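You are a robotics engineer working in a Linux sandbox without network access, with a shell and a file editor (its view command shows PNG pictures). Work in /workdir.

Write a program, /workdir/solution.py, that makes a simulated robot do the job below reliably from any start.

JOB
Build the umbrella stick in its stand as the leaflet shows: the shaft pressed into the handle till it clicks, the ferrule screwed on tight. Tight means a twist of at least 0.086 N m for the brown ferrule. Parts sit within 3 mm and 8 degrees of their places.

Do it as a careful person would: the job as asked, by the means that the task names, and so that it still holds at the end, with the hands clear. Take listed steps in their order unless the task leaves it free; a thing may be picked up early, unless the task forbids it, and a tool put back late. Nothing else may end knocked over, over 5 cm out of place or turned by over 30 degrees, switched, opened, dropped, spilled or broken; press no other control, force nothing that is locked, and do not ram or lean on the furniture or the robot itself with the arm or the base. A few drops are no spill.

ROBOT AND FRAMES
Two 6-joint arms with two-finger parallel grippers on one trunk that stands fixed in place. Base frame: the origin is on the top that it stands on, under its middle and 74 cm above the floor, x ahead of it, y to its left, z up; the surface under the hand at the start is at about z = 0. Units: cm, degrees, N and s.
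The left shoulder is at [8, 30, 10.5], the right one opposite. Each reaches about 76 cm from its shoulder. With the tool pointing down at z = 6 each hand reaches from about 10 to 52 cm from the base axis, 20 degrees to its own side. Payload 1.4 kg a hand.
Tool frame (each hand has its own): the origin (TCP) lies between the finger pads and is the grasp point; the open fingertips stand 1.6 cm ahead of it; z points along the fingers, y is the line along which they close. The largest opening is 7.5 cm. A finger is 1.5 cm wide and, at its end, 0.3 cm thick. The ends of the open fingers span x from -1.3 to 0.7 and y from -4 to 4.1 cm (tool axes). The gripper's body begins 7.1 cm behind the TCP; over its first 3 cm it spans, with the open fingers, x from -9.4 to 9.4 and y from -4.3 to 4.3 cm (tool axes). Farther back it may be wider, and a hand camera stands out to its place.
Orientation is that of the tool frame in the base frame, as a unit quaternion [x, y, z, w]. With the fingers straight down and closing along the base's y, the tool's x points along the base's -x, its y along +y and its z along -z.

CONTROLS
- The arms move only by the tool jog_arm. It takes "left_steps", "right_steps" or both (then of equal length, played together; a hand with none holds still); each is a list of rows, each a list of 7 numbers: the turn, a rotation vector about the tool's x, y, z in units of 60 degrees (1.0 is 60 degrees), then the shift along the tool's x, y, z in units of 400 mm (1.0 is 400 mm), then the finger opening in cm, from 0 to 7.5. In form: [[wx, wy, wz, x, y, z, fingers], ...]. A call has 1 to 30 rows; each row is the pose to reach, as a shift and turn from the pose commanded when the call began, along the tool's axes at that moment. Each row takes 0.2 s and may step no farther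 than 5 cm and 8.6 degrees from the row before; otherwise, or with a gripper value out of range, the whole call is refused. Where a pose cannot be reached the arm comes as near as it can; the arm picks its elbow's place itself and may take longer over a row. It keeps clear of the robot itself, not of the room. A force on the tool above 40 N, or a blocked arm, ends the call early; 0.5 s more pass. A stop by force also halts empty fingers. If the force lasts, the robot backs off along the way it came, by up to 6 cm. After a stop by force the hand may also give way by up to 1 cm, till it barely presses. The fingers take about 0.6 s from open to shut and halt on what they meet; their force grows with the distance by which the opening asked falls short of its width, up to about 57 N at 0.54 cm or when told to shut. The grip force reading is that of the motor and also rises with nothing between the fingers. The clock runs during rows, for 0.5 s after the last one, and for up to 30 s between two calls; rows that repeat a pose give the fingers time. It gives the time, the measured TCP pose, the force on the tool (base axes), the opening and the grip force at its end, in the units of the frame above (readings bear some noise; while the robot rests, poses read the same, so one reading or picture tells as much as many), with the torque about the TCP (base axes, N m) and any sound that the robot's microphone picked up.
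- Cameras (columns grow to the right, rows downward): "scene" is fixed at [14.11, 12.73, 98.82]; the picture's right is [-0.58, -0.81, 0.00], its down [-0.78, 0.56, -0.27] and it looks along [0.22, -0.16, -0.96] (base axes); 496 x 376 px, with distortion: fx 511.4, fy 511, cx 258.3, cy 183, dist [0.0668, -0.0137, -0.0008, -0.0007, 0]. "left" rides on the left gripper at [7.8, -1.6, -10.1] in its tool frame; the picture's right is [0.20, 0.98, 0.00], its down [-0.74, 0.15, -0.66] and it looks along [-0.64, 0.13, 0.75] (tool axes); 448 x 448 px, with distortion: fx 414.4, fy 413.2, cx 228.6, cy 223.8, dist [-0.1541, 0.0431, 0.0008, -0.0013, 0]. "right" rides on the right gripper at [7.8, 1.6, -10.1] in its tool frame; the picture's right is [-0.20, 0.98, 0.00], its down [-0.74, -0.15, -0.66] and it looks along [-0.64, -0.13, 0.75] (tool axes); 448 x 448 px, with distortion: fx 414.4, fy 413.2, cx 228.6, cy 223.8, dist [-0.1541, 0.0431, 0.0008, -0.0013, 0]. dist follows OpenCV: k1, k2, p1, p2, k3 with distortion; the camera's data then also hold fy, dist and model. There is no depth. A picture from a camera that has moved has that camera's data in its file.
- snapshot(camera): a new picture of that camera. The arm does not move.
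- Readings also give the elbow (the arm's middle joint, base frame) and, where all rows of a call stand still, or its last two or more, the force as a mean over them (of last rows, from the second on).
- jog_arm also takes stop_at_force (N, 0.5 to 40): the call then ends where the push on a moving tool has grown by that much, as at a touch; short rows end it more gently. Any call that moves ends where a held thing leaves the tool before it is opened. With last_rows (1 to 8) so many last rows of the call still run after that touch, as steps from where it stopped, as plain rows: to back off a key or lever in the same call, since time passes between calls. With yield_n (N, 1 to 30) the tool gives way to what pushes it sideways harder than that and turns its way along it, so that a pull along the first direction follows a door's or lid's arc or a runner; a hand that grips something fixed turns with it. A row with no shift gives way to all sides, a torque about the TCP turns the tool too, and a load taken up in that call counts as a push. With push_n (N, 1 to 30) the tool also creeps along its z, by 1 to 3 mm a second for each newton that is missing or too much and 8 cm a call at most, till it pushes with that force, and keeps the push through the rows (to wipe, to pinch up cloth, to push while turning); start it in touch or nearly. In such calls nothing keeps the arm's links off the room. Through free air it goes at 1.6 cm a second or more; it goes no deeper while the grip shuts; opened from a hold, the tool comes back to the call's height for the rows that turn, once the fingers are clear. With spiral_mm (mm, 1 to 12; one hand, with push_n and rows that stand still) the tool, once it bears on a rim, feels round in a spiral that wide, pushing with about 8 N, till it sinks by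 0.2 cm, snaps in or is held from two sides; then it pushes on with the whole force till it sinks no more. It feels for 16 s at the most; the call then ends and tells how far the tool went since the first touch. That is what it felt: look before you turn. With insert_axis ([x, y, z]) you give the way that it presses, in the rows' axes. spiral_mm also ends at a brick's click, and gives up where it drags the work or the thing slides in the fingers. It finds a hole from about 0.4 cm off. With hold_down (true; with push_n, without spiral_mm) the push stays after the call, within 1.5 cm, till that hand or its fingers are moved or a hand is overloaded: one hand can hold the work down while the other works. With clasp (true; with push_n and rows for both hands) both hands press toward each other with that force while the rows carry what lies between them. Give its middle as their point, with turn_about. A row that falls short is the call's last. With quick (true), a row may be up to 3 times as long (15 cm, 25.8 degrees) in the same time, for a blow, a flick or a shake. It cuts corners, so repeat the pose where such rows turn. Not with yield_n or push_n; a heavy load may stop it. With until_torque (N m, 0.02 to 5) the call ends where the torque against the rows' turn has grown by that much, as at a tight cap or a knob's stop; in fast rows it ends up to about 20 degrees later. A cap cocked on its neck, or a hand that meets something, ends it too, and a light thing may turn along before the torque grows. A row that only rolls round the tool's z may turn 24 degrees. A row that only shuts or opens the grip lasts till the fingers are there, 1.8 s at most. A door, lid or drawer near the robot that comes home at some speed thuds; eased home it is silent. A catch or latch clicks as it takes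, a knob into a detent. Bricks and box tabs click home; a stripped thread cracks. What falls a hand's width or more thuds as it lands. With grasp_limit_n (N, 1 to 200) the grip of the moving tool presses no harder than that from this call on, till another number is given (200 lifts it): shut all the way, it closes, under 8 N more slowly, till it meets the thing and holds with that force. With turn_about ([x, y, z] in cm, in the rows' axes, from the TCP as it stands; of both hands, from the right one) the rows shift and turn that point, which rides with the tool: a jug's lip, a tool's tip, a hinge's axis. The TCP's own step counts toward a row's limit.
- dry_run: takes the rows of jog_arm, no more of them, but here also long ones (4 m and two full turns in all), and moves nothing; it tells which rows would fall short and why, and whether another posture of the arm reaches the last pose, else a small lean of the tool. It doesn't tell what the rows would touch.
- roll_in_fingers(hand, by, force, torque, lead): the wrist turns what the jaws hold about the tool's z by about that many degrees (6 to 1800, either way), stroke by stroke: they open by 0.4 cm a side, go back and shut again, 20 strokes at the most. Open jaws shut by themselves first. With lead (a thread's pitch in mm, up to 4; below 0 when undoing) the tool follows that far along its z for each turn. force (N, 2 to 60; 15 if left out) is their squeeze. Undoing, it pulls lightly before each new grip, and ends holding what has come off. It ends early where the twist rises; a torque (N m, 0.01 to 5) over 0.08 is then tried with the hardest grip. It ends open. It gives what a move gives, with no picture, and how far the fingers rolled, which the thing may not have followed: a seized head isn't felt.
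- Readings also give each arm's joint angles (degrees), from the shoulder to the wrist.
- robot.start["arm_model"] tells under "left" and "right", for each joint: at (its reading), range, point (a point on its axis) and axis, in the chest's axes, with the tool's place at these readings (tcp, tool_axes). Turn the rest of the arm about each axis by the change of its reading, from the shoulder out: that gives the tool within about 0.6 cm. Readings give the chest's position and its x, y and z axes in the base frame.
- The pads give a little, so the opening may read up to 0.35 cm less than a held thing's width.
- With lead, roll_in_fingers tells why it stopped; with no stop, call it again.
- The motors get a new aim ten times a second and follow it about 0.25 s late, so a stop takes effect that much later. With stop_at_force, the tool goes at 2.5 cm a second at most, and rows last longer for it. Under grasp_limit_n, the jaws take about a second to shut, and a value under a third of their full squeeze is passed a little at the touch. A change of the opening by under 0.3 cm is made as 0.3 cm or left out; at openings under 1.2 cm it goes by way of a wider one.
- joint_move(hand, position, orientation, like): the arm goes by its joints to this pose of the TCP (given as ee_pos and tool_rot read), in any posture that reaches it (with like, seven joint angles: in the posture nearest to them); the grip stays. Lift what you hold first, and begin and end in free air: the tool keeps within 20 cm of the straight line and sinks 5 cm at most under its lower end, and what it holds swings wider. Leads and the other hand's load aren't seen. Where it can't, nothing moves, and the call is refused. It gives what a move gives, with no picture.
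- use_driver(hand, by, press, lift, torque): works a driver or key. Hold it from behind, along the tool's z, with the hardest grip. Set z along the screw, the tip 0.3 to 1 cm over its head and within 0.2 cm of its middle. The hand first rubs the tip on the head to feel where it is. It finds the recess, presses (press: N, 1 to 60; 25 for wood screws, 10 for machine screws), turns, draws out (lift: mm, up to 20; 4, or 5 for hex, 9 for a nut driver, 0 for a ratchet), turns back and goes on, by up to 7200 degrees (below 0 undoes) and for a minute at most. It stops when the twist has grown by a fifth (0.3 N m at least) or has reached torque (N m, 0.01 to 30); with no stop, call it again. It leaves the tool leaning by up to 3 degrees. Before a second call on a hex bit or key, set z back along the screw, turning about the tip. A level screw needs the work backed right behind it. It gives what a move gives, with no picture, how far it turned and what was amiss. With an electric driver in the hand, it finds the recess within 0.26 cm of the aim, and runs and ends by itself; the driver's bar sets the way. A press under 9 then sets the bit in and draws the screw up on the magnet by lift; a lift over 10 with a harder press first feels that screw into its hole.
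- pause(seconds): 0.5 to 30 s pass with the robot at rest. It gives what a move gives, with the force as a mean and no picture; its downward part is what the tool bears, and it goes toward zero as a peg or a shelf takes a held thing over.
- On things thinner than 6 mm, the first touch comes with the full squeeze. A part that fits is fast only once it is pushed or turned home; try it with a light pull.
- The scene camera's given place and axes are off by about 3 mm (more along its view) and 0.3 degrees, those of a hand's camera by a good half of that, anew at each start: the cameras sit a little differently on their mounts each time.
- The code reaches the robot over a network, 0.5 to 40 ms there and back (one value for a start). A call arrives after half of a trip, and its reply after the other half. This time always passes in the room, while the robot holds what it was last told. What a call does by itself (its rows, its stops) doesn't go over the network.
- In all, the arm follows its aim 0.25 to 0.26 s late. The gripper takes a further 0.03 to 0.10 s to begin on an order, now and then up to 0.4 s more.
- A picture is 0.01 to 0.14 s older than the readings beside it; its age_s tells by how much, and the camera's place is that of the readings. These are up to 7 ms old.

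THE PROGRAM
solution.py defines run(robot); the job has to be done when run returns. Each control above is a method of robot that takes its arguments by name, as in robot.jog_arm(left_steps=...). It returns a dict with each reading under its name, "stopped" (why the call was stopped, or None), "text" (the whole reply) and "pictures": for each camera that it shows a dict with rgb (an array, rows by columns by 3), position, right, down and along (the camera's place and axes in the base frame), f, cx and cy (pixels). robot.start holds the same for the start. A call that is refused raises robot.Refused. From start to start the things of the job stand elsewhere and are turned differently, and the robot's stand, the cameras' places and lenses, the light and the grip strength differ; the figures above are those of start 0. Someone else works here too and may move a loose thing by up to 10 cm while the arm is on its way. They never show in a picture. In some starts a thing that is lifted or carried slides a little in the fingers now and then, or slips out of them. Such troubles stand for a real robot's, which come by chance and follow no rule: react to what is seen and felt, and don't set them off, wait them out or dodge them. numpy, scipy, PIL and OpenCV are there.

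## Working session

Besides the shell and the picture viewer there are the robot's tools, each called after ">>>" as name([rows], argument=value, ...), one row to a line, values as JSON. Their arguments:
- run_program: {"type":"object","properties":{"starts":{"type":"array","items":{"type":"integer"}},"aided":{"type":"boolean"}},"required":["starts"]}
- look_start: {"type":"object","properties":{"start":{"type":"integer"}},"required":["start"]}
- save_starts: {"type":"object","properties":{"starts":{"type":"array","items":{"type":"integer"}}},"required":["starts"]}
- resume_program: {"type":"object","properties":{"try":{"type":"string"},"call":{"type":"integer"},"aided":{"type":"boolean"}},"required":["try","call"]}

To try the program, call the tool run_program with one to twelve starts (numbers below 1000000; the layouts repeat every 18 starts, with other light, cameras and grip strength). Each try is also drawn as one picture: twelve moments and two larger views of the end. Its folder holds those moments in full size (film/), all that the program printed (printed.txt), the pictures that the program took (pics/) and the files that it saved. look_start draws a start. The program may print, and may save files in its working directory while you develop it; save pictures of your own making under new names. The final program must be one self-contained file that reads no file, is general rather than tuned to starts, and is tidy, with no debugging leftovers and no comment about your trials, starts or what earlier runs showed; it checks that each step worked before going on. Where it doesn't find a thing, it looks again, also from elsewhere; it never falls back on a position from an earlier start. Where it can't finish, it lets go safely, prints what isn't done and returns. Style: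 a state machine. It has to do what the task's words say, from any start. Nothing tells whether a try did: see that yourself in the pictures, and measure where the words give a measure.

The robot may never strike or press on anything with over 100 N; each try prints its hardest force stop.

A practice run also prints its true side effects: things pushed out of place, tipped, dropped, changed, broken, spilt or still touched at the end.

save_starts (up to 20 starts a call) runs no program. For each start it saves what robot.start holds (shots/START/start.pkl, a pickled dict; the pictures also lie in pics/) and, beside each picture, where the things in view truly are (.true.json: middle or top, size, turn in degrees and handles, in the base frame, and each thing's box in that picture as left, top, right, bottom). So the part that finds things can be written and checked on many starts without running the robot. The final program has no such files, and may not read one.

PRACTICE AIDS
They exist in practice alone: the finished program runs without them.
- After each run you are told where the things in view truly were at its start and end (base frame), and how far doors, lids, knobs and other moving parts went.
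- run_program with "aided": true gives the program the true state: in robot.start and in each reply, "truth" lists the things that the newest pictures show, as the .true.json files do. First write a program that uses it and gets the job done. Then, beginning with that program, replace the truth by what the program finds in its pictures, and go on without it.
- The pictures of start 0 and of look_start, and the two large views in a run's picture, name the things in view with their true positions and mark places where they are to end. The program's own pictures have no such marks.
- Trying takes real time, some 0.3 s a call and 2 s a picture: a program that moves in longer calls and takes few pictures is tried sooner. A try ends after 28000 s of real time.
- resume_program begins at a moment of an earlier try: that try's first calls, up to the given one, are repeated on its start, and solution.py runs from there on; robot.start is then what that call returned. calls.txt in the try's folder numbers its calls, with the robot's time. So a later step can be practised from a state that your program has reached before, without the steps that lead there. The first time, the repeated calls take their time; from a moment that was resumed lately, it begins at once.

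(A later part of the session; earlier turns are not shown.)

>>> run_program(starts=[375,376,377,378,379,380,381,382,383,384,385,386], aided=true)

```text
start 375: the program ran to its end; ended at 1250 s after 765 calls; force stops 0; side effects: none; picture: runs/034_start375/film.png
truly, at the start (base frame, cm): square blue handle middle [32.3, 29.9, 2.8], turned 37.0 degrees; yellow tip cup middle [43.0, -10.0, 0.9], turned 54.0 degrees; buffer spring middle [20.1, 4.0, 1.3], turned -50.0 degrees; slim runner middle [36.4, 3.9, 2.2], turned 152.0 degrees; white stop sleeve middle [44.2, -1.4, 1.1], turned 20.0 degrees; top notch middle [38.7, -1.7, 0.7], turned -159.0 degrees; green felt washer middle [33.0, -12.4, 2.1], turned -94.0 degrees; red rosette middle [24.1, 18.6, 2.1], turned -92.0 degrees; silver top cap middle [19.7, -17.5, 2.3], turned -94.0 degrees; short shaft middle [37.0, 18.0, 9.7], turned -92.0 degrees; brown ferrule middle [43.2, -15.6, 1.9], turned 76.0 degrees; teal upper shell middle [35.8, -30.5, 1.8], turned -90.0 degrees; red upper shell middle [35.8, -36.0, 1.8], turned -90.0 degrees; yellow upper shell middle [35.8, -41.5, 1.8], turned -90.0 degrees; shell board middle [30.0, -36.0, 0.5], turned -90.0 degrees; yellow lower shell middle [24.6, -30.5, 1.7], turned -90.0 degrees
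truly, at the end (base frame, cm): square blue handle middle [30.0, -0.5, 3.6], turned -86.0 degrees; yellow tip cup middle [30.0, -0.5, 7.3], turned 65.0 degrees; slim runner middle [30.0, -0.5, 11.5], turned 142.0 degrees; red rosette middle [30.1, -0.5, 19.0], turned -110.0 degrees; silver top cap middle [30.1, -0.5, 19.6], turned -77.0 degrees; brown ferrule middle [30.0, -0.5, 21.9], turned 83.0 degrees; red lower shell middle [24.6, -41.5, 1.7], turned -90.0 degrees; teal lower shell middle [24.6, -36.0, 1.7], turned -90.0 degrees; yellow upper shell middle [35.8, -41.5, 1.8], turned -90.0 degrees; shell board middle [30.0, -36.0, 0.5], turned -90.0 degrees; yellow lower shell middle [24.6, -30.5, 1.7], turned -90.0 degrees; red upper shell middle [35.8, -36.0, 1.8], turned -90.0 degrees; teal upper shell middle [35.8, -30.5, 1.8], turned -90.0 degrees; peg board middle [30.3, 15.3, 2.0], turned -92.0 degrees; peg board middle [26.3, -15.0, 1.1], turned -94.0 degrees; white tray middle [54.5, 53.5, 1.5], turned -90.0 degrees
Ferrule: twist 0.12 N m.
The umbrella stick is built.

start 376: the program ran to its end; ended at 1322 s after 768 calls; force stops 0; side effects: none; picture: runs/034_start376/film.png
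truly, at the start (base frame, cm): square blue handle middle [29.4, 29.9, 2.8], turned 49.0 degrees; yellow tip cup middle [11.0, -13.9, 0.9], turned -68.0 degrees; buffer spring middle [41.7, -3.7, 1.3], turned 90.0 degrees; slim runner middle [28.7, -3.8, 3.0], turned 31.0 degrees; white stop sleeve middle [16.6, -22.3, 1.1], turned 37.0 degrees; top notch middle [20.6, 25.6, 0.7], turned 163.0 degrees; green felt washer middle [35.9, -10.9, 2.1], turned -88.0 degrees; red rosette middle [17.5, 13.9, 2.1], turned -81.0 degrees; silver top cap middle [23.1, -17.3, 2.3], turned -88.0 degrees; short shaft middle [30.3, 15.9, 9.7], turned -81.0 degrees; brown ferrule middle [32.7, -24.0, 1.9], turned 178.0 degrees; teal upper shell middle [35.8, -30.5, 1.8], turned -90.0 degrees; red upper shell middle [35.8, -36.0, 1.8], turned -90.0 degrees; yellow upper shell middle [35.8, -41.5, 1.8], turned -90.0 degrees; shell board middle [30.0, -36.0, 0.5], turned -90.0 degrees; yellow lower shell middle [24.6, -30.5, 1.7], turned -90.0 degrees
truly, at the end (base frame, cm): square blue handle middle [30.0, -0.5, 3.6], turned -85.0 degrees; yellow tip cup middle [30.0, -0.5, 7.3], turned -26.0 degrees; slim runner middle [30.1, -0.5, 11.5], turned 17.0 degrees; white stop sleeve middle [30.0, -0.5, 14.8], turned 66.0 degrees; top notch middle [30.0, -0.5, 18.0], turned 145.0 degrees; green felt washer middle [30.0, -0.5, 18.8], turned -70.0 degrees; red rosette middle [30.0, -0.5, 19.0], turned -114.0 degrees; silver top cap middle [30.0, -0.5, 19.6], turned -80.0 degrees; short shaft middle [30.0, -0.5, 12.6], turned -81.0 degrees; brown ferrule middle [30.0, -0.5, 21.9], turned 164.0 degrees; red lower shell middle [24.6, -41.5, 1.7], turned -90.0 degrees; teal lower shell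 middle [24.6, -36.0, 1.7], turned -90.0 degrees; yellow upper shell middle [35.8, -41.5, 1.8], turned -90.0 degrees; shell board middle [30.0, -36.0, 0.5], turned -90.0 degrees; yellow lower shell middle [24.6, -30.5, 1.7], turned -90.0 degrees; red upper shell middle [35.8, -36.0, 1.8], turned -90.0 degrees
Shaft: there is no free way for the arm.
Ferrule: twist 0.16 N m.
The umbrella stick is built.

start 377: the program ran to its end; ended at 1269 s after 767 calls; force stops 0; side effects: none; picture: runs/034_start377/film.png
truly, at the start (base frame, cm): square blue handle middle [36.2, 19.3, 3.7], turned 145.0 degrees; yellow tip cup middle [13.7, 2.8, 0.9], turned 21.0 degrees; buffer spring middle [40.0, 3.5, 1.3], turned 92.0 degrees; slim runner middle [16.4, -15.2, 2.2], turned 137.0 degrees; white stop sleeve middle [15.3, -5.1, 1.1], turned -13.0 degrees; top notch middle [26.0, 8.2, 1.5], turned -129.0 degrees; green felt washer middle [37.0, -5.0, 2.1], turned -81.0 degrees; red rosette middle [28.2, 27.2, 2.1], turned -105.0 degrees; silver top cap middle [25.0, -12.9, 2.3], turned -81.0 degrees; short shaft middle [40.8, 23.9, 9.7], turned -105.0 degrees; brown ferrule middle [40.9, 11.3, 1.9], turned 162.0 degrees; red upper shell middle [35.8, -31.0, 1.8], turned -90.0 degrees; teal upper shell middle [35.8, -25.5, 1.8], turned -90.0 degrees; yellow upper shell middle [35.8, -36.5, 1.8], turned -90.0 degrees; peg board middle [33.7, 22.6, 2.0], turned -105.0 degrees; shell board middle [30.0, -31.0, 0.5], turned -90.0 degrees
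truly, at the end (base frame, cm): square blue handle middle [30.0, 4.5, 3.6], turned -176.0 degrees; yellow tip cup middle [30.0, 4.5, 7.3], turned -7.0 degrees; slim runner middle [30.0, 4.5, 11.5], turned 176.0 degrees; red rosette middle [30.0, 4.5, 19.0], turned -136.0 degrees; silver top cap middle [30.0, 4.5, 19.6], turned -81.0 degrees; brown ferrule middle [30.0, 4.5, 21.9], turned 124.0 degrees; red lower shell middle [24.6, -36.5, 1.7], turned -90.0 degrees; teal lower shell middle [24.6, -31.0, 1.7], turned -90.0 degrees; yellow upper shell middle [35.8, -36.5, 1.8], turned -90.0 degrees; shell board middle [30.0, -31.0, 0.5], turned -90.0 degrees; red upper shell middle [35.8, -31.0, 1.8], turned -90.0 degrees; yellow lower shell middle [24.6, -25.5, 1.7], turned -90.0 degrees; teal upper shell middle [35.8, -25.5, 1.8], turned -90.0 degrees; peg board middle [33.7, 22.6, 2.0], turned -105.0 degrees; handle leaflet middle [58.4, -52.5, 13.3], turned -90.0 degrees; button board middle [30.0, -74.0, 1.0], turned -90.0 degrees
Ferrule: twist 0.16 N m.
The umbrella stick is built.

start 378: the program ran to its end; ended at 1188 s after 717 calls; force stops 0; side effects: none; picture: runs/034_start378/film.png
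truly, at the start (base frame, cm): square blue handle middle [47.9, 10.1, 2.8], turned -24.0 degrees; yellow tip cup middle [28.5, 8.6, 0.9], turned -40.0 degrees; buffer spring middle [49.4, 28.4, 1.3], turned -7.0 degrees; slim runner middle [18.6, 1.3, 2.2], turned -62.0 degrees; white stop sleeve middle [11.2, -12.3, 1.1], turned -56.0 degrees; top notch middle [37.5, 19.2, 1.6], turned 34.0 degrees; green felt washer middle [45.3, -7.0, 2.1], turned -83.0 degrees; red rosette middle [26.0, 23.5, 2.1], turned -92.0 degrees; silver top cap middle [33.2, -14.6, 2.3], turned -83.0 degrees; short shaft middle [39.0, 23.0, 9.7], turned -92.0 degrees; brown ferrule middle [42.9, 7.5, 1.9], turned 154.0 degrees; red upper shell middle [40.8, -31.0, 1.8], turned -90.0 degrees; teal upper shell middle [40.8, -25.5, 1.8], turned -90.0 degrees; yellow upper shell middle [40.8, -36.5, 1.8], turned -90.0 degrees; shell board middle [35.0, -31.0, 0.5], turned -90.0 degrees; teal lower shell middle [29.6, -31.0, 1.7], turned -90.0 degrees
truly, at the end (base frame, cm): square blue handle middle [35.0, 4.5, 3.6], turned 4.0 degrees; yellow tip cup middle [35.0, 4.5, 7.3], turned -19.0 degrees; buffer spring middle [35.0, 4.4, 8.0], turned -49.0 degrees; slim runner middle [35.0, 4.5, 11.5], turned -77.0 degrees; white stop sleeve middle [35.0, 4.5, 14.8], turned -5.0 degrees; top notch middle [35.0, 4.5, 18.0], turned 75.0 degrees; green felt washer middle [35.0, 4.5, 18.8], turned -73.0 degrees; red rosette middle [35.0, 4.5, 19.0], turned -122.0 degrees; silver top cap middle [35.0, 4.5, 19.6], turned -69.0 degrees; short shaft middle [35.0, 4.5, 12.6], turned -83.0 degrees; brown ferrule middle [35.0, 4.5, 21.9], turned 127.0 degrees; red lower shell middle [29.6, -36.5,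 1.7], turned -90.0 degrees; teal lower shell middle [29.6, -31.0, 1.7], turned -90.0 degrees; yellow lower shell middle [29.6, -25.5, 1.7], turned -90.0 degrees; shell board middle [35.0, -31.0, 0.5], turned -90.0 degrees; yellow upper shell middle [40.8, -36.5, 1.8], turned -90.0 degrees
Ferrule: twist 0.14 N m.
The umbrella stick is built.

start 379: the program ran to its end; ended at 1402 s after 927 calls; force stops 0; side effects: none; picture: runs/034_start379/film.png
truly, at the start (base frame, cm): square blue handle middle [46.9, -0.4, 2.8], turned 97.0 degrees; yellow tip cup middle [49.1, 9.6, 0.9], turned -48.0 degrees; buffer spring middle [43.8, 7.6, 1.3], turned 91.0 degrees; slim runner middle [47.4, -8.3, 2.2], turned 112.0 degrees; white stop sleeve middle [25.6, -3.3, 1.1], turned 94.0 degrees; top notch middle [25.1, 1.6, 0.7], turned 119.0 degrees; green felt washer middle [37.4, -11.1, 2.1], turned -96.0 degrees; red rosette middle [22.2, 23.8, 2.1], turned -84.0 degrees; silver top cap middle [23.9, -15.7, 2.3], turned -96.0 degrees; short shaft middle [35.1, 25.2, 9.7], turned -84.0 degrees; brown ferrule middle [46.1, -14.0, 1.9], turned -28.0 degrees; red upper shell middle [40.8, -31.0, 1.8], turned -90.0 degrees; teal upper shell middle [40.8, -25.5, 1.8], turned -90.0 degrees; yellow upper shell middle [40.8, -36.5, 1.8], turned -90.0 degrees; shell board middle [35.0, -31.0, 0.5], turned -90.0 degrees; teal lower shell middle [29.6, -31.0, 1.7], turned -90.0 degrees
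truly, at the end (base frame, cm): square blue handle middle [35.0, 4.5, 3.6], turned -176.0 degrees; yellow tip cup middle [35.0, 4.5, 7.3], turned -65.0 degrees; slim runner middle [35.0, 4.4, 11.5], turned 140.0 degrees; red rosette middle [35.0, 4.5, 19.0], turned -120.0 degrees; silver top cap middle [35.0, 4.5, 19.6], turned -82.0 degrees; brown ferrule middle [35.0, 4.5, 21.9], turned -36.0 degrees; red lower shell middle [29.6, -36.5, 1.7], turned -90.0 degrees; teal lower shell middle [29.6, -31.0, 1.7], turned -90.0 degrees; yellow upper shell middle [40.8, -36.5, 1.8], turned -90.0 degrees; shell board middle [35.0, -31.0, 0.5], turned -90.0 degrees; yellow lower shell middle [29.6, -25.5, 1.7], turned -90.0 degrees; red upper shell middle [40.8, -31.0, 1.8], turned -90.0 degrees; peg board middle [29.0, 21.5, 2.0], turned -84.0 degrees; teal upper shell middle [40.8, -25.5, 1.8], turned -90.0 degrees; peg board middle [30.7, -13.4, 1.1], turned -96.0 degrees; button board middle [35.0, -74.0, 1.0], turned -90.0 degrees
Ferrule: twist 0.19 N m.
The umbrella stick is built.

start 380: the program ran to its end; ended at 1269 s after 804 calls; force stops 0; side effects: none; picture: runs/034_start380/film.png
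truly, at the start (base frame, cm): square blue handle middle [43.3, 13.5, 2.8], turned -150.0 degrees; yellow tip cup middle [46.5, 2.2, 0.9], turned 35.0 degrees; buffer spring middle [45.9, 8.2, 1.3], turned 180.0 degrees; slim runner middle [22.1, -11.7, 2.2], turned 56.0 degrees; white stop sleeve middle [50.0, -20.1, 1.1], turned 60.0 degrees; top notch middle [20.3, 15.9, 1.6], turned 35.0 degrees; green felt washer middle [41.5, -7.5, 2.1], turned -90.0 degrees; red rosette middle [20.9, 22.2, 2.1], turned -96.0 degrees; silver top cap middle [28.5, -13.5, 2.3], turned -90.0 degrees; short shaft middle [33.9, 20.9, 9.7], turned -96.0 degrees; brown ferrule middle [21.9, 4.5, 1.9], turned -13.0 degrees; red upper shell middle [40.8, -31.0, 1.8], turned -90.0 degrees; teal upper shell middle [40.8, -25.5, 1.8], turned -90.0 degrees; yellow upper shell middle [40.8, -36.5, 1.8], turned -90.0 degrees; shell board middle [35.0, -31.0, 0.5], turned -90.0 degrees; yellow lower shell middle [29.6, -25.5, 1.7], turned -90.0 degrees
truly, at the end (base frame, cm): square blue handle middle [35.0, 4.5, 3.6], turned -87.0 degrees; yellow tip cup middle [35.1, 4.5, 7.3], turned 44.0 degrees; slim runner middle [35.0, 4.5, 11.5], turned 86.0 degrees; white stop sleeve middle [35.1, 4.5, 14.8], turned 92.0 degrees; red rosette middle [35.0, 4.5, 19.0], turned -132.0 degrees; silver top cap middle [35.0, 4.6, 19.6], turned -83.0 degrees; brown ferrule middle [35.0, 4.5, 21.9], turned -70.0 degrees; red lower shell middle [29.6, -36.5, 1.7], turned -90.0 degrees; teal lower shell middle [29.6, -31.0, 1.7], turned -90.0 degrees; yellow upper shell middle [40.8, -36.5, 1.8], turned -90.0 degrees; shell board middle [35.0, -31.0, 0.5], turned -90.0 degrees; yellow lower shell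 middle [29.6, -25.5, 1.7], turned -90.0 degrees; red upper shell middle [40.8, -31.0, 1.8], turned -90.0 degrees; teal upper shell middle [40.8, -25.5, 1.8], turned -90.0 degrees; peg board middle [27.2, 18.5, 2.0], turned -96.0 degrees; button board middle [35.0, -74.0, 1.0], turned -90.0 degrees
Ferrule: twist 0.16 N m.
The umbrella stick is built.

start 381: the program ran to its end; ended at 1280 s after 805 calls; force stops 0; side effects: none; picture: runs/034_start381/film.png
truly, at the start (base frame, cm): square blue handle middle [44.7, 22.8, 2.8], turned -80.0 degrees; yellow tip cup middle [22.8, -11.6, 1.8], turned 158.0 degrees; buffer spring middle [29.5, 23.6, 1.3], turned 160.0 degrees; slim runner middle [16.5, 4.9, 2.2], turned -10.0 degrees; white stop sleeve middle [45.0, 0.2, 1.1], turned 134.0 degrees; top notch middle [31.3, 29.2, 0.7], turned -32.0 degrees; green felt washer middle [31.7, -11.6, 2.1], turned -81.0 degrees; red rosette middle [23.3, 15.5, 2.1], turned -91.0 degrees; silver top cap middle [19.8, -19.6, 2.3], turned -81.0 degrees; short shaft middle [36.3, 15.3, 9.7], turned -91.0 degrees; brown ferrule middle [42.9, 8.7, 1.9], turned 47.0 degrees; teal upper shell middle [35.8, -30.5, 1.8], turned -90.0 degrees; red upper shell middle [35.8, -36.0, 1.8], turned -90.0 degrees; yellow upper shell middle [35.8, -41.5, 1.8], turned -90.0 degrees; shell board middle [30.0, -36.0, 0.5], turned -90.0 degrees; yellow lower shell middle [24.6, -30.5, 1.7], turned -90.0 degrees
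truly, at the end (base frame, cm): square blue handle middle [30.0, -0.5, 3.6], turned -177.0 degrees; yellow tip cup middle [30.0, -0.5, 7.3], turned 168.0 degrees; buffer spring middle [30.1, -0.5, 8.0], turned 139.0 degrees; slim runner middle [30.0, -0.5, 11.5], turned -28.0 degrees; white stop sleeve middle [30.0, -0.5, 14.8], turned 147.0 degrees; top notch middle [30.0, -0.5, 18.0], turned -85.0 degrees; green felt washer middle [30.0, -0.5, 18.8], turned -80.0 degrees; red rosette middle [30.0, -0.5, 19.0], turned -118.0 degrees; silver top cap middle [30.0, -0.5, 19.6], turned -67.0 degrees; short shaft middle [30.0, -0.5, 12.6], turned -80.0 degrees; brown ferrule middle [30.0, -0.5, 21.9], turned -8.0 degrees; red lower shell middle [24.6, -41.5, 1.7], turned -90.0 degrees; teal lower shell middle [24.6, -36.0, 1.7], turned -90.0 degrees; yellow upper shell middle [35.8, -41.5, 1.8], turned -90.0 degrees; shell board middle [30.0, -36.0, 0.5], turned -90.0 degrees; red upper shell middle [35.8, -36.0, 1.8], turned -90.0 degrees
Ferrule: twist 0.16 N m.
The umbrella stick is built.

start 382: the program ran to its end; ended at 1238 s after 743 calls; force stops 0; side effects: none; picture: runs/034_start382/film.png
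truly, at the start (base frame, cm): square blue handle middle [49.2, -15.2, 2.8], turned -52.0 degrees; yellow tip cup middle [46.3, 6.6, 0.9], turned -35.0 degrees; buffer spring middle [13.3, 16.7, 1.3], turned 123.0 degrees; slim runner middle [35.9, 0.6, 3.0], turned 163.0 degrees; white stop sleeve middle [10.8, -3.2, 1.1], turned 64.0 degrees; top notch middle [20.3, 2.0, 0.7], turned -49.0 degrees; green felt washer middle [41.5, -7.5, 2.1], turned -90.0 degrees; red rosette middle [34.7, 25.3, 2.1], turned -94.0 degrees; silver top cap middle [28.5, -13.5, 2.3], turned -90.0 degrees; short shaft middle [47.6, 24.3, 9.7], turned -94.0 degrees; brown ferrule middle [28.1, 9.2, 1.9], turned -43.0 degrees; red upper shell middle [40.8, -31.0, 1.8], turned -90.0 degrees; teal upper shell middle [40.8, -25.5, 1.8], turned -90.0 degrees; peg board middle [40.9, 21.8, 2.0], turned -94.0 degrees; yellow upper shell middle [40.8, -36.5, 1.8], turned -90.0 degrees; shell board middle [35.0, -31.0, 0.5], turned -90.0 degrees
truly, at the end (base frame, cm): square blue handle middle [35.0, 4.5, 3.6], turned 2.0 degrees; yellow tip cup middle [35.0, 4.4, 7.3], turned -28.0 degrees; buffer spring middle [35.0, 4.5, 8.0], turned 89.0 degrees; slim runner middle [35.0, 4.4, 11.5], turned 121.0 degrees; white stop sleeve middle [35.0, 4.4, 14.8], turned 105.0 degrees; red rosette middle [35.0, 4.5, 19.0], turned -121.0 degrees; silver top cap middle [35.0, 4.5, 19.6], turned -87.0 degrees; brown ferrule middle [35.0, 4.5, 21.9], turned -90.0 degrees; teal lower shell middle [29.6, -31.0, 1.7], turned -90.0 degrees; yellow upper shell middle [40.8, -36.5, 1.8], turned -90.0 degrees; shell board middle [35.0, -31.0, 0.5], turned -90.0 degrees; yellow lower shell middle [29.6,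 -25.5, 1.7], turned -90.0 degrees; red upper shell middle [40.8, -31.0, 1.8], turned -90.0 degrees; teal upper shell middle [40.8, -25.5, 1.8], turned -90.0 degrees; peg board middle [40.9, 21.9, 2.0], turned -94.0 degrees; button board middle [35.0, -74.0, 1.0], turned -90.0 degrees
Ferrule: twist 0.15 N m.
The umbrella stick is built.

start 383: the program ran to its end; ended at 1320 s after 791 calls; force stops 0; side effects: none; picture: runs/034_start383/film.png
truly, at the start (base frame, cm): square blue handle middle [42.8, 33.5, 2.8], turned -49.0 degrees; yellow tip cup middle [10.0, -4.1, 0.9], turned -59.0 degrees; buffer spring middle [24.2, 32.9, 1.3], turned 67.0 degrees; slim runner middle [27.2, 0.6, 2.2], turned 7.0 degrees; white stop sleeve middle [20.1, -2.8, 1.1], turned 55.0 degrees; top notch middle [22.9, 6.3, 0.7], turned 108.0 degrees; green felt washer middle [41.5, -7.5, 2.1], turned -90.0 degrees; red rosette middle [24.0, 22.2, 2.1], turned -95.0 degrees; silver top cap middle [28.5, -13.5, 2.3], turned -90.0 degrees; short shaft middle [37.0, 21.2, 9.7], turned -95.0 degrees; brown ferrule middle [43.4, -19.6, 1.9], turned -27.0 degrees; red upper shell middle [40.8, -31.0, 1.8], turned -90.0 degrees; teal upper shell middle [40.8, -25.5, 1.8], turned -90.0 degrees; yellow upper shell middle [40.8, -36.5, 1.8], turned -90.0 degrees; shell board middle [35.0, -31.0, 0.5], turned -90.0 degrees; teal lower shell middle [29.6, -31.0, 1.7], turned -90.0 degrees
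truly, at the end (base frame, cm): square blue handle middle [35.0, 4.5, 3.6], turned -85.0 degrees; yellow tip cup middle [35.0, 4.5, 7.3], turned -122.0 degrees; buffer spring middle [35.0, 4.6, 8.0], turned -22.0 degrees; slim runner middle [35.0, 4.5, 11.5], turned 2.0 degrees; white stop sleeve middle [35.0, 4.5, 14.8], turned 87.0 degrees; red rosette middle [35.0, 4.5, 19.0], turned -123.0 degrees; silver top cap middle [35.0, 4.5, 19.6], turned -80.0 degrees; brown ferrule middle [35.0, 4.5, 21.9], turned -7.0 degrees; red lower shell middle [29.6, -36.5, 1.7], turned -90.0 degrees; teal lower shell middle [29.6, -31.0, 1.7], turned -90.0 degrees; yellow upper shell middle [40.8, -36.5, 1.8], turned -90.0 degrees; shell board middle [35.0, -31.0, 0.5], turned -90.0 degrees; yellow lower shell middle [29.6, -25.5, 1.7], turned -90.0 degrees; red upper shell middle [40.8, -31.0, 1.8], turned -90.0 degrees; teal upper shell middle [40.8, -25.5, 1.8], turned -90.0 degrees; peg board middle [29.6, 19.0, 2.0], turned -93.0 degrees
Ferrule: twist 0.14 N m.
The umbrella stick is built.

start 384: the program ran to its end; ended at 1242 s after 739 calls; force stops 0; side effects: none; picture: runs/034_start384/film.png
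truly, at the start (base frame, cm): square blue handle middle [41.8, -1.0, 2.8], turned 168.0 degrees; yellow tip cup middle [48.0, 3.3, 0.9], turned -74.0 degrees; buffer spring middle [19.3, 16.6, 1.3], turned 97.0 degrees; slim runner middle [49.1, -16.7, 2.2], turned -132.0 degrees; white stop sleeve middle [27.5, -8.9, 1.1], turned 2.0 degrees; top notch middle [23.5, -4.6, 0.7], turned -107.0 degrees; green felt washer middle [37.8, -14.7, 2.1], turned -86.0 degrees; red rosette middle [31.4, 19.4, 2.1], turned -94.0 degrees; silver top cap middle [25.2, -21.5, 2.3], turned -86.0 degrees; short shaft middle [44.3, 18.5, 9.7], turned -94.0 degrees; brown ferrule middle [49.4, -2.3, 1.9], turned -173.0 degrees; teal upper shell middle [40.8, -30.5, 1.8], turned -90.0 degrees; red upper shell middle [40.8, -36.0, 1.8], turned -90.0 degrees; shell board middle [35.0, -36.0, 0.5], turned -90.0 degrees; yellow lower shell middle [29.6, -30.5, 1.7], turned -90.0 degrees; yellow upper shell middle [40.8, -41.5, 1.8], turned -90.0 degrees
truly, at the end (base frame, cm): square blue handle middle [35.0, -0.5, 3.6], turned 96.0 degrees; yellow tip cup middle [35.0, -0.5, 7.3], turned -78.0 degrees; slim runner middle [35.0, -0.5, 11.5], turned -99.0 degrees; white stop sleeve middle [35.0, -0.5, 14.8], turned 21.0 degrees; top notch middle [35.0, -0.5, 18.0], turned -84.0 degrees; green felt washer middle [35.0, -0.5, 18.8], turned -93.0 degrees; red rosette middle [35.0, -0.5, 19.0], turned -133.0 degrees; silver top cap middle [35.0, -0.5, 19.6], turned -79.0 degrees; short shaft middle [35.0, -0.5, 12.6], turned -91.0 degrees; brown ferrule middle [35.0, -0.5, 21.9], turned 148.0 degrees; red lower shell middle [29.6, -41.5, 1.7], turned -90.0 degrees; teal lower shell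 middle [29.6, -36.0, 1.7], turned -90.0 degrees; yellow lower shell middle [29.6, -30.5, 1.7], turned -90.0 degrees; shell board middle [35.0, -36.0, 0.5], turned -90.0 degrees; yellow upper shell middle [40.8, -41.5, 1.8], turned -90.0 degrees; red upper shell middle [40.8, -36.0, 1.8], turned -90.0 degrees
Ferrule: twist 0.14 N m.
The umbrella stick is built.

start 385: the program ran to its end; ended at 1352 s after 805 calls; force stops 0; side effects: none; picture: runs/034_start385/film.png
truly, at the start (base frame, cm): square blue handle middle [34.9, 15.6, 2.4], turned 165.0 degrees; yellow tip cup middle [22.7, -8.1, 1.8], turned -160.0 degrees; buffer spring middle [20.9, 8.4, 1.3], turned 108.0 degrees; slim runner middle [49.2, -19.3, 2.2], turned -174.0 degrees; white stop sleeve middle [45.0, 3.2, 1.1], turned 115.0 degrees; top notch middle [29.9, 7.5, 0.8], turned 171.0 degrees; green felt washer middle [32.5, -7.0, 2.1], turned -78.0 degrees; red rosette middle [28.4, 26.7, 2.1], turned -106.0 degrees; silver top cap middle [21.0, -15.6, 2.3], turned -78.0 degrees; short shaft middle [40.9, 23.2, 9.7], turned -106.0 degrees; brown ferrule middle [40.9, -6.5, 1.9], turned 28.0 degrees; red upper shell middle [40.8, -31.0, 1.8], turned -90.0 degrees; teal upper shell middle [40.8, -25.5, 1.8], turned -90.0 degrees; yellow upper shell middle [40.8, -36.5, 1.8], turned -90.0 degrees; shell board middle [35.0, -31.0, 0.5], turned -90.0 degrees; teal lower shell middle [29.6, -31.0, 1.7], turned -90.0 degrees
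truly, at the end (base frame, cm): square blue handle middle [35.0, 4.5, 3.6], turned -175.0 degrees; yellow tip cup middle [35.0, 4.5, 7.3], turned -161.0 degrees; slim runner middle [35.0, 4.5, 11.5], turned -124.0 degrees; white stop sleeve middle [35.0, 4.5, 14.8], turned 131.0 degrees; red rosette middle [35.0, 4.5, 19.0], turned -126.0 degrees; silver top cap middle [35.0, 4.5, 19.6], turned -67.0 degrees; brown ferrule middle [35.0, 4.5, 21.9], turned 9.0 degrees; red lower shell middle [29.6, -36.5, 1.7], turned -90.0 degrees; teal lower shell middle [29.6, -31.0, 1.7], turned -90.0 degrees; yellow upper shell middle [40.8, -36.5, 1.8], turned -90.0 degrees; shell board middle [35.0, -31.0, 0.5], turned -90.0 degrees; yellow lower shell middle [29.6, -25.5, 1.7], turned -90.0 degrees; red upper shell middle [40.8, -31.0, 1.8], turned -90.0 degrees; teal upper shell middle [40.8, -25.5, 1.8], turned -90.0 degrees; peg board middle [33.8, 22.0, 2.0], turned -106.0 degrees; button board middle [35.0, -74.0, 1.0], turned -90.0 degrees
Notch: a straight move is out of reach.
Notch: it sits in the fingers so that it cannot be brought to the stand.
Ferrule: twist 0.19 N m.
The umbrella stick is built.

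start 386: the program ran to its end; ended at 1262 s after 792 calls; force stops 0; side effects: none; picture: runs/034_start386/film.png
truly, at the start (base frame, cm): square blue handle middle [39.0, 30.1, 2.8], turned -107.0 degrees; yellow tip cup middle [19.1, -3.0, 0.9], turned -143.0 degrees; buffer spring middle [12.6, 14.6, 1.3], turned -178.0 degrees; slim runner middle [47.5, 19.8, 2.2], turned -7.0 degrees; white stop sleeve middle [19.5, 12.8, 1.1], turned -67.0 degrees; top notch middle [46.7, 6.6, 0.7], turned -157.0 degrees; green felt washer middle [44.8, -9.1, 2.1], turned -90.0 degrees; red rosette middle [27.2, 22.0, 2.1], turned -92.0 degrees; silver top cap middle [31.8, -15.0, 2.3], turned -90.0 degrees; short shaft middle [40.2, 21.5, 9.7], turned -92.0 degrees; brown ferrule middle [37.6, -0.2, 2.7], turned -45.0 degrees; red upper shell middle [40.8, -31.0, 1.8], turned -90.0 degrees; teal upper shell middle [40.8, -25.5, 1.8], turned -90.0 degrees; yellow upper shell middle [40.8, -36.5, 1.8], turned -90.0 degrees; shell board middle [35.0, -31.0, 0.5], turned -90.0 degrees; teal lower shell middle [29.6, -31.0, 1.7], turned -90.0 degrees
truly, at the end (base frame, cm): square blue handle middle [35.0, 4.5, 3.6], turned -87.0 degrees; yellow tip cup middle [35.0, 4.5, 7.3], turned -110.0 degrees; slim runner middle [35.0, 4.6, 11.5], turned -33.0 degrees; white stop sleeve middle [35.0, 4.5, 14.8], turned -83.0 degrees; red rosette middle [35.1, 4.5, 19.0], turned -114.0 degrees; silver top cap middle [35.1, 4.5, 19.6], turned -86.0 degrees; brown ferrule middle [35.0, 4.5, 21.9], turned -145.0 degrees; red lower shell middle [29.6, -36.5, 1.7], turned -90.0 degrees; teal lower shell middle [29.6, -31.0, 1.7], turned -90.0 degrees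; yellow upper shell middle [40.8, -36.5, 1.8], turned -90.0 degrees; shell board middle [35.0, -31.0, 0.5], turned -90.0 degrees; yellow lower shell middle [29.6, -25.5, 1.7], turned -90.0 degrees; red upper shell middle [40.8, -31.0, 1.8], turned -90.0 degrees; teal upper shell middle [40.8, -25.5, 1.8], turned -90.0 degrees; peg board middle [33.5, 18.6, 2.0], turned -93.0 degrees; button board middle [35.0, -74.0, 1.0], turned -90.0 degrees
Ferrule: twist 0.14 N m.
The umbrella stick is built.
```

```bash
cd /workdir; grep -B8 -A10 TROUBLE runs/034_start376/log.txt | cut -c1-200 | head -30; echo; grep -B6 -A8 TROUBLE runs/034_start385/log.txt | cut -c1-200 | head -40; for d in runs/03[034]_*; do grep "on stand 20" $d/log.txt | tail -1 | sed 's/.*y\(-\?[0-9]*\)>$/\1/'; done | awk '{a=($1+405)%90-45; printf "%d ",a}'
```

```text
[121 296s] measure 6 0.68 held [ 0.14 -0.04 -0.14] 0.4 target [0.01 0.15 0.04] [-0.4  0.1] rel [-0.06  0.15  2.55] tilt 2.1 <30.0 -0.4 5.3 t1 y-90>
[121 296s] enter 0 depth 0.70 beside 0.16
[122 300s] lowered 0.85 for 0.79 [-0.04  0.11]
[124 304s] == CHECK handle
[126 304s] on stand 0.8 [0.58 0.62] 7 <30.0 -0.5 3.6 t0 y-91> <30.0 -0.5 3.6 t0 y-91>
[126 304s] == NEXT handle
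[126 304s] == PICK shaft
[126 304s] grasp right True 7.5 lean 57 world 57 az 60 open 2.5 [31.03 16.1   0.9 ]
[126 304s] TROUBLE there is no free way for the arm 
[126 304s] == RECOVER shaft
[130 331s] == FIND shaft
[132 338s] fixture board 1 0.92 [ 30.   -14.25   0.  ] 0 1
[132 338s] fixture board 2 0.89 [25.04 12.12  0.  ] 9 1
[132 338s] holder [0.53 0.32 0.29 0.26]
[136 347s] holder [30.89 15.9   0.9 ] 0.51 [-0.07 -0.2   0.  ]
[136 347s] == PICK shaft
[136 347s] grasp right True 7.5 lean 57 world 57 az 60 open 2.5 [30.83 15.7   0.9 ]
[141 362s] glance 8 0.54 [-0.09  0.09 -0.22] [-0.   0.  -1.9] <30.3 16.0 9.7 t0 y-81>
[144 366s] glance 9 0.41 [-0.45  0.24  0.33] [ 0.    0.   -0.01] <30.3 16.0 9.7 t0 y-81>

[444 725s] glance 71 0.44 [-0.13  0.08 -0.21] [ 0.   -0.   -0.38] <29.9 7.5 0.8 t13 y171>
[447 728s] glance 72 0.44 [0.01 0.03 0.02] [ 0.   -0.    1.28] <29.9 7.5 0.8 t13 y171>
[450 733s] gripped 2.28 14.0
[452 737s] lifted 73 2.28 0.64 <29.9 7.5 5.5 t16 y158>
[452 737s] == THREAD notch
[456 746s] measure 74 0.61 held [-0.05  0.03  0.77] -13.8 target [ 0.23  0.31 -0.42] [0.4 0. ] rel [ 0.13 -0.47 23.35] tilt 14.1 <35.0 4.1 23.9 t15 y127>
[456 746s] TROUBLE a straight move is out of reach 
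[456 746s] == RECOVER notch
[458 755s] == THREAD notch
[458 755s] TROUBLE it sits in the fingers so that it cannot be brought to the stand 
[458 755s] == RECOVER notch
[459 758s] == SET_ASIDE notch
[459 758s] resting place [22.  0.  0.] [-0. -0.  1.] 24.197101058775566
[468 778s]   verify notch [22.    0.    0.65] 2 0.63 [21.85  0.02  0.16] [-0. -0.  1.]
[468 778s] == NEXT notch
[468 778s] == PICK notch
[468 778s] grasp left True 7.5 lean 38 world 38 az -61 open 4.1 [21.85  0.02 -0.49]
[472 786s] glance 75 0.59 [ 0.13 -0.06  0.21] [ 0.    0.   -0.04] <21.4 0.7 0.7 t0 y123>
4 0 4 4 5 4 -7 4 4 0 5 2 4 5 0 5 4 5 4 3 5 5 5 4 5 4 4 4 3 3 2 5 6 5 3 
```

```bash
cd /workdir; cat src/c_motion.py | grep -v "#DBG" | head -375
```

```text
# ------------------------------------------------------------------------------ arms in motion

OPEN = 7.5
TRAVEL_FLOOR = 6.0
FRICTION = np.array([0.35, 1.0, 0.85, 1.0, 0.65, 0.7])        # degrees that a moving joint trails its aim
STIFFNESS = np.array([1.4, 1.4, 1.4, 0.16, 0.16, 0.16])       # N m per degree between aim and joint
BREAKAWAY = np.array([0.55, 1.45, 1.2, 1.3, 0.9, 1.05])       # smallest pulse that moves a resting joint

FINGER_BALLS = np.array([(x, radius, z, radius) for z, radius, xs in (
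    (1.38, 0.22, (-0.35, 0.1, 0.5)), (0.7, 0.27, (-0.9, -0.25, 0.45)), (0.0, 0.33, (-1.5, -0.6, 0.4)),
    (-1.0, 0.5, (-2.3, -1.0, 0.25)), (-2.2, 0.7, (-3.2, -1.6, 0.0)), (-3.6, 0.95, (-4.4, -2.3, -0.2)),
    (-5.8, 1.3, (-8.3, -6.3, -4.3, -2.3, -0.5))) for x in xs])
BODY_BALLS = np.array(
    [(x, y, -8.0, 1.25) for x in (-8.6, -6.5, -4.4, -2.3, -0.3) for y in (-3.2, -1.1, 1.1, 3.2)]
    + [(-4.4, 0, z, 3.2) for z in (-11, -14, -17, -20)] + [(-8.3, 0, -9.8, 1.7), (-8.4, 0, -16.6, 3.4)])
CAMERA_BALLS = np.array([(x, 0.2 * x, -12 + 0.08 * x, 0.8) for x in (0, 1.7, 3.4, 5.1, 6.8)]
                        + [(8.7, 1.8, -11.1, 1.6)])
TRUNK = [(0, 5.6, 5.5), (0, 3.4, 15), (-3, 3.4, 100)]           # x, radius, top
SPACING = 2.0                                                   # kept between the arms


class Arm:
    """What is known of one arm: its readings, its aim, its friction and what it holds."""

    def __init__(self, hand, start):
        self.hand, self.nominal = hand, Chain(hand, start)
        self.slack = np.zeros(6)
        self.lag = np.array([-FRICTION, FRICTION])
        self.pulse = np.array([BREAKAWAY, BREAKAWAY])
        self.grip = OPEN
        self.load, self.refused = None, []
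        self.q = None
        self.read(start)
        self.aim = self.q.copy()
        self.nominal_mount = inverse(self.nominal.frames(self.q)[0]) @ View(start["pictures"][hand]).pose
        self.chain, self.mount = copy.copy(self.nominal), self.nominal_mount

    def read(self, reply):
        """Takes the motor angles from a reply, sharpened by the finer readings of the tool's pose."""
        q = np.delete(np.array(reply[self.hand + "_joint angles"], float), 2)
        tool = self.nominal.frames(q)[0]
        rotation = Rotation.from_quat(reply[self.hand + "_tool_rot"]).as_matrix()
        miss = np.r_[reply[self.hand + "_ee_pos"] - tool[:3, 3], turn_of(rotation @ tool[:3, :3].T), np.zeros(6)]
        weight = 1 / np.repeat([0.008, 0.06, 0.035, 0.035], 3)
        system = np.vstack([self.nominal.twists(q, tool[:3, 3]), np.eye(6)])
        q += np.linalg.lstsq(system * weight[:, None], miss * weight, rcond=None)[0]
        if self.q is not None:
            self.slack = np.clip(self.slack - (q - self.q), -PLAY, PLAY)
        self.q = q
        self.opening = reply[self.hand + "_grip_width"]
        self.force, self.torque = (np.array(reply[self.hand + key], float) for key in ("_force", "_torque"))

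    @property
    def links(self):
        return self.chain.links(self.q) + self.slack

    @property
    def tool(self):
        return self.chain.frames(self.links)[0]

    @property
    def rest(self):
        """The aim, relative to the joints, at which friction holds them best."""
        return self.lag.mean(0)

    def rows(self, aims, grips):
        start = inverse(self.chain.frames(self.aim)[0])
        steps = [start @ tool for tool in self.chain.frames(np.array(aims))[0]]
        return [[*map(float, turn_of(s[:3, :3]) / 60), *map(float, s[:3, 3] / 40), float(grip)]
                for s, grip in zip(steps, grips)]

    def shoulder(self, motors):
        return self.chain.frames(motors)[1][..., :2, :].mean(-2)

    def balls(self, motors, opening=None, load=True):
        """Centres (n, m, 3) and radii (m) of balls that cover the arm; the finger balls come first."""
        motors = np.atleast_2d(motors)
        tools, p, _ = self.chain.frames(motors + self.chain.links(motors[0]) - motors[0])
        finger = FINGER_BALLS + [0, (opening or max(self.opening, self.grip)) / 2, 0, 0]
        local = [finger, finger * [1, -1, 1, 1], BODY_BALLS, CAMERA_BALLS * [1, self.chain.side, 1, 1]]
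        if load and self.load is not None:
            covering = self.load.shape.balls
            local.append(np.c_[carry(self.load.place, covering[:, :3]), covering[:, 3]])
        local = np.vstack(local)
        centres = local[:, :3] @ tools[:, :3, :3].transpose(0, 2, 1) + tools[:, None, :3, 3]
        links = [p[:, j] + share * (p[:, j + 1] - p[:, j]) for j in (1, 2) for share in (0.25, 0.5, 0.75, 1.0)]
        return np.concatenate([centres, np.stack(links, 1)], 1), np.r_[local[:, 3], 4.5, 4.5, 4.5, 6, 4.5, 4.5, 4.5, 4.5]


def prism(place, half=(0.0, 0.0), radius=0.0, top=0.0):
    """An upright obstacle: a rectangle with rounded corners that reaches up to a height."""
    return [place[0, 3], place[1, 3], *unit(place[:2, 0] + 1e-9), *half, radius, top]


def prism_distance(points, prisms):
    """Distances (..., k) of points from upright obstacles; below zero inside."""
    x, y, c, s, half_x, half_y, radius, top = np.asarray(prisms, float).T
    dx, dy = points[..., :1] - x, points[..., 1:2] - y
    u, v = abs(c * dx + s * dy) - half_x, abs(c * dy - s * dx) - half_y
    side = np.hypot(np.maximum(u, 0), np.maximum(v, 0)) + np.minimum(np.maximum(u, v), 0) - radius
    over = points[..., 2:] - top
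    return np.hypot(np.maximum(side, 0), np.maximum(over, 0)) + np.minimum(np.maximum(side, over), 0)


class Rig:
    """Both arms, moved through a room whose obstacles are known."""

    def __init__(self, robot):
        self.robot = robot
        self.left, self.right = self.arms = [Arm(hand, robot.start) for hand in ("left", "right")]
        self.heard, self.random = "", np.random.default_rng(0)
        self.leeway = 0.0       # how far a hand may enter the wide berth that the arms' base plates are given
        self.reset()

    def reset(self):
        """Forgets the calibration and the room."""
        for arm in self.arms:
            arm.chain, arm.mount = copy.copy(arm.nominal), arm.nominal_mount
        bases = [prism(pose(arm.chain.base), (0, 7.1), 4.8, 7.8) for arm in self.arms]
        self.obstacles = {"robot": bases + [prism(pose([x, 0, 0]), radius=radius, top=top) for x, radius, top in TRUNK]}
        self.wall, self.scene_error, self.tints = None, np.eye(4), {}

    def other(self, arm):
        return self.right if arm is self.left else self.left

    # -- talking to the robot

    def take(self, reply):
        for arm in self.arms:
            arm.read(reply)
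        self.heard += " ".join(line for line in reply["text"].splitlines() if "sound" in line or "heard" in line)
        return reply

    def send(self, arm, aims, grips=None, **options):
        """Plays a list of motor aims, one row each."""
        grips = [arm.grip] * len(aims) if grips is None else grips
        aims, rows = np.clip(aims, arm.chain.low + 0.3, arm.chain.high - 0.3), []
        for before, aim, grip in zip([arm.aim, *aims], aims, grips):
            a, b = arm.chain.frames([before, aim])[0]
            pieces = int(max(norm(b[:3, 3] - a[:3, 3]) / 4.7, norm(turn_of(b[:3, :3] @ a[:3, :3].T)) / 8.2)) + 1
            rows += [(between, grip) for between in np.linspace(before, aim, pieces + 1)[1:]]
        aims, grips = zip(*rows)
        for first in range(0, len(aims), 30):
            part = slice(first, first + 30)
            try:
                reply = self.robot.jog_arm(**{arm.hand + "_steps": arm.rows(aims[part], grips[part])}, **options)
            except self.robot.Refused as refusal:
                raise Trouble(f"a move was refused: {refusal}")
            self.take(reply)
            arm.aim, arm.grip = np.array(aims[part][-1]), grips[part][-1]
            if reply["stopped"] or "out of reach" in reply["text"]:
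                arm.refused += [aims[part][int(row) - 1] for row in re.findall(r"\(row (\d+):", reply["text"])]
                self.regain(arm)
                raise Trouble(f"a move ended early: {reply['stopped'] or 'out of reach'}")

    def regain(self, arm):
        """After a move that ended early, makes the aim known again by setting it to where the arm is."""
        arm.aim = arm.q.copy()
        tool = arm.nominal.frames(arm.aim)[0]
        try:
            self.take(self.robot.joint_move(hand=arm.hand, position=tool[:3, 3].tolist(),
                                            orientation=Rotation.from_matrix(tool[:3, :3]).as_quat().tolist()))
        except self.robot.Refused:
            pass

    def snapshot(self, arm=None):
        camera = arm.hand if arm else "scene"
        reply = self.robot.snapshot(camera=camera)
        picture = reply["pictures"][camera]
        view = View(picture)
        view.arm, view.tint = arm, self.tints.get(camera, view.tint)
        view.tools = {a.hand: a.tool for a in self.arms}
        view.openings = {a.hand: a.opening for a in self.arms}
        if arm:
            view.motors, view.slack = arm.q.copy(), arm.slack.copy()
            view.pose = arm.tool @ arm.mount
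        else:
            view.pose = self.scene_error @ view.pose
        return view

    # -- moving against friction

    def follow(self, arm, path, speed=2.0, learn=True, **options):
        """Runs along a path of motor angles at `speed` cm a row, with the aim ahead by each joint's friction."""
        path = np.vstack([arm.q, path])
        dense = np.vstack([np.linspace(a, b, int(abs(b - a).max()) + 2) for a, b in zip(path, path[1:])])
        changes = np.diff(arm.chain.frames(dense)[0], axis=0)
        steps = np.max([norm(changes[:, :3, 3], axis=1), 0.55 * deg(norm(changes[:, :3, :3], axis=(1, 2))) / np.sqrt(2),
                        0.5 * norm(np.diff(dense, axis=0), axis=1)], 0)
        length = np.r_[0, np.cumsum(steps)]
        count = int(length[-1] / speed) + 3
        pace = np.minimum(np.minimum(np.arange(count), np.arange(count)[::-1] * 0.7) + 0.6, 2.0)
        while length[-1] * pace.max() / pace.sum() > speed * 1.1:
            pace = np.insert(pace, pace.argmax(), pace.max())
        marks = np.r_[0, np.cumsum(pace)] / pace.sum() * length[-1]
        points = np.array([np.interp(marks, length, joint) for joint in dense.T]).T
        drift, aims, furthest = np.zeros(6), [], points[0]
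        for point in points[1:]:
            drift = np.where(abs(point - furthest) > 0.12, np.sign(point - furthest), drift)
            furthest = np.where((point - furthest) * drift > 0, point, furthest)
            aims.append(point + np.select([drift < 0, drift > 0], arm.lag, arm.rest))
        self.send(arm, aims + aims[-1:], **options)
        if learn:
            for j in np.flatnonzero(abs(points[-1] - points[max(-6, -len(points))]) > 1.0):
                way = int(drift[j] > 0)
                trailing = np.clip((arm.aim[j] - arm.q[j]) * drift[j], -0.3, 2.0) * drift[j]
                arm.lag[way, j] += 0.25 * (trailing - arm.lag[way, j])

    def straight(self, arm, goal, start=None):
        """Motor angles along the straight line to a tool pose, or None if some lie out of reach."""
        start = arm.chain.tool(arm.q) if start is None else start
        count = int(max(norm(goal[:3, 3] - start[:3, 3]), norm(turn_of(goal[:3, :3] @ start[:3, :3].T)) / 5)) + 1
        path = [arm.chain.motors(blend(start, goal, (k + 1) / count), 0.3) for k in range(count)]
        return None if any(q is None for q in path) else np.array(path)

    def slide(self, arm, goal, speed=0.8, **options):
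        path = self.straight(arm, goal)
        if path is None:
            raise Trouble("a straight move is out of reach")
        self.follow(arm, path, speed, **options)

    def draw(self, arm, shift, speed):
        """Moves the tool straight by a shift, or by as much of it as is in reach."""
        for share in (1.0, 0.8, 0.6, 0.4):
            path = self.straight(arm, moved(arm.tool, share * shift))
            if path is not None:
                return self.follow(arm, path, speed)

    def nudge(self, arm, change):
        """Moves resting joints by fractions of a degree: a short pulse of the aim breaks them loose."""
        way, joints = (change > 0).astype(int), np.arange(6)
        size, before, slack = np.minimum(abs(change), 0.6), arm.q, arm.slack
        kick = np.sign(change) * (arm.pulse[way, joints] + 1.3 * size)
        landing = before + arm.rest + change
        self.send(arm, [np.where(size > 0, landing + kick - np.sign(change) * size, landing), landing])
        gone = (arm.q - before) * np.sign(change)
        arm.slack = np.where(abs(arm.q - before) > 0.15, -0.3 * PLAY * np.sign(arm.q - before), slack)
        adjust = np.select([gone < 0.35 * abs(change), gone > 1.5 * abs(change) + 0.05], [0.14, -0.2], 0.0)
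        arm.pulse[way, joints] = np.clip(arm.pulse[way, joints] + adjust * (size > 0), 0.4 * BREAKAWAY, 1.8 * BREAKAWAY)

    def settle(self, arm, goal, point=(0, 0, 0), within=(0.1, 0.1, 1.5, 2.0), course=UP, tries=12):
        """Nudges the tool until a point of it lies as at the goal pose. Returns the miss in tolerances.

        `within` allows a miss beside a course, in height, in tilt and in heading.
        """
        gauge = np.diag(1 / np.repeat(within, (2, 1, 2, 1)))
        gauge[:2, 2] = -course[:2] / course[2] / within[0]
        ease = np.array([0.12, 0.2, 0.25, 0.5, 0.6, 0.7])
        for attempt in range(tries + 1):
            tool = arm.tool
            miss = gauge @ np.r_[carry(goal, point) - carry(tool, point), turn_of(goal[:3, :3] @ tool[:3, :3].T)]
            worst = max(norm(miss[:2]), abs(miss[2]), norm(miss[3:5]), abs(miss[5]))
            if worst <= 1 or attempt == tries:
                return worst
            system = gauge @ arm.chain.twists(arm.links, carry(tool, point))
            change = np.zeros(6)
            for count in range(1, 7):
                options = []
                for joints in map(list, itertools.combinations(range(6), count)):
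                    a = system[:, joints]
                    step = np.linalg.solve(a.T @ a + np.diag(0.01 / ease[joints] ** 2), a.T @ miss)
                    options.append((norm(miss - a @ step) + 0.1 * norm(step / ease[joints]), joints, step))
                cost, joints, step = min(options, key=lambda option: option[0])
                if norm(miss - system[:, joints] @ step) < 0.7 or count == 6:
                    change[joints] = step
                    break
            if abs(change).max() > 1.2:
                self.follow(arm, [arm.q + change], 0.5)
            else:
                self.nudge(arm, change)

    def set_grip(self, arm, opening, **options):
        self.send(arm, [arm.q + arm.rest] * 3, [opening] * 3, **options)

    def squeeze(self, arm, newtons):
        self.set_grip(arm, 0.0, grasp_limit_n=newtons)
        self.set_grip(arm, 0.0)

    def clicked(self):
        return "snap" in self.heard or "click" in self.heard

    # -- keeping clear

    def gaps(self, arm, motors, skip=(), opening=None, load=True, partner=None):
        """For each set of motor angles: the arm's smallest gap to anything else, and its height over the table."""
        motors = np.atleast_2d(motors)
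        centres, radii = arm.balls(motors, opening, load)
        prisms = [p for name, group in self.obstacles.items() if name not in skip for p in group]
        reach = prism_distance(centres, prisms)
        reach[..., :2] += self.leeway
        reach[:, -8:, :2] = np.inf
        gaps = reach.min(-1)
        if self.wall is not None:
            local = carry(inverse(self.wall), centres)
            gaps = np.minimum(gaps, np.maximum(local[..., 2], -local[..., 0]))
        other = self.other(arm)
        partner = other.q if partner is None else partner
        theirs, their_radii = other.balls(partner)
        theirs, their_radii = np.vstack([theirs[0], other.shoulder(partner)]), np.r_[their_radii + SPACING, 6.2]
        squares = (centres ** 2).sum(-1)[..., None] + (theirs ** 2).sum(-1) - 2 * centres @ theirs.T
        between = np.sqrt(np.maximum(squares, 0)) - radii[:, None] - their_radii
        own = np.concatenate([arm.shoulder(motors)[:, None], centres[:, -8:-5]], 1)
        folded = norm(centres[:, :-8, None] - own[:, None], axis=-1) - radii[:-8, None] - (6.1, 5.5, 5.5, 5.5)
        refused = [abs(motors - q).max(1) / 8 for q in arm.refused]
        return (np.min([(gaps - radii).min(1), between.min((1, 2)), folded.min((1, 2)), *refused], 0),
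                (centres[..., 2] - radii).min(1))

    def clearance(self, arm, motors, floor=0.0, **options):
        gaps, heights = self.gaps(arm, motors, **options)
        return min(gaps.min(), heights.min() - floor)

    def route(self, arm, goal, margin=2.0):
        """A path of motor angles to the goal that keeps clear of everything, or None."""
        ends = np.array(self.gaps(arm, [arm.q, goal]))[..., None]

        def free(a, b):
            line = np.linspace(a, b, int(abs(b - a).max() / 1.5) + 2)
            away = np.array([abs(line - end).max(1) for end in (arm.q, goal)])
            need = np.minimum([[margin], [TRAVEL_FLOOR + margin]], (ends - 0.3 + [[[0.08]], [[0.15]]] * away).min(1))
            return np.all(np.array(self.gaps(arm, line)) >= need)

        if free(arm.q, goal):
            return [goal]
        low, high = arm.chain.low + 3, arm.chain.high - 3
        trees = [[[arm.q]], [[goal]]]
        for attempt in range(400):
            mine, theirs = trees[attempt % 2], trees[1 - attempt % 2]
            branch = mine[0 if attempt < 40 else self.random.integers(len(mine))]
            share = self.random.uniform(0, 0.6)
            point = branch[-1] + share * (theirs[0][0] - branch[-1])
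            point += self.random.normal(size=6) * [10, 14, 14, 14, 4, 4] * self.random.uniform(0.4, 1.4) + [0, -10, 3, -3, 0, 0]
            point = np.clip(point, low, high)
            if not free(branch[-1], point):
                continue
            mine.append(branch + [point])
            for end in sorted(theirs, key=lambda b: abs(b[-1] - point).max())[:3]:
                if free(point, end[-1]):
                    path = mine[-1] + end[::-1] if attempt % 2 == 0 else end + mine[-1][::-1]
                    for _ in range(3):
                        for k in range(1, len(path) - 1):
                            nearer = 0.65 * path[k] + 0.175 * (path[k - 1] + path[k + 1])
                            if free(path[k - 1], nearer) and free(nearer, path[k + 1]):
                                path[k] = nearer
                    return path[1:]
        return None

    def go(self, arm, goal):
        """Goes through free air to a set of motor angles, by a wider way if the robot refuses one. Returns whether it did."""
        for margin in (2.0, 3.5, 5.0):
            path = None if goal is None else self.route(arm, goal, margin) or self.route(arm, goal, 1.0)
            if path is None:
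                break
            try:
                if abs(goal - arm.q).max() > 1:
                    self.follow(arm, path, 3.2)
                return True
            except Trouble as trouble:
                if "reach" not in str(trouble):
                    raise
        return False

    def travel(self, arm, goal):
        if not self.go(arm, goal):
            raise Trouble("there is no free way for the arm")
```

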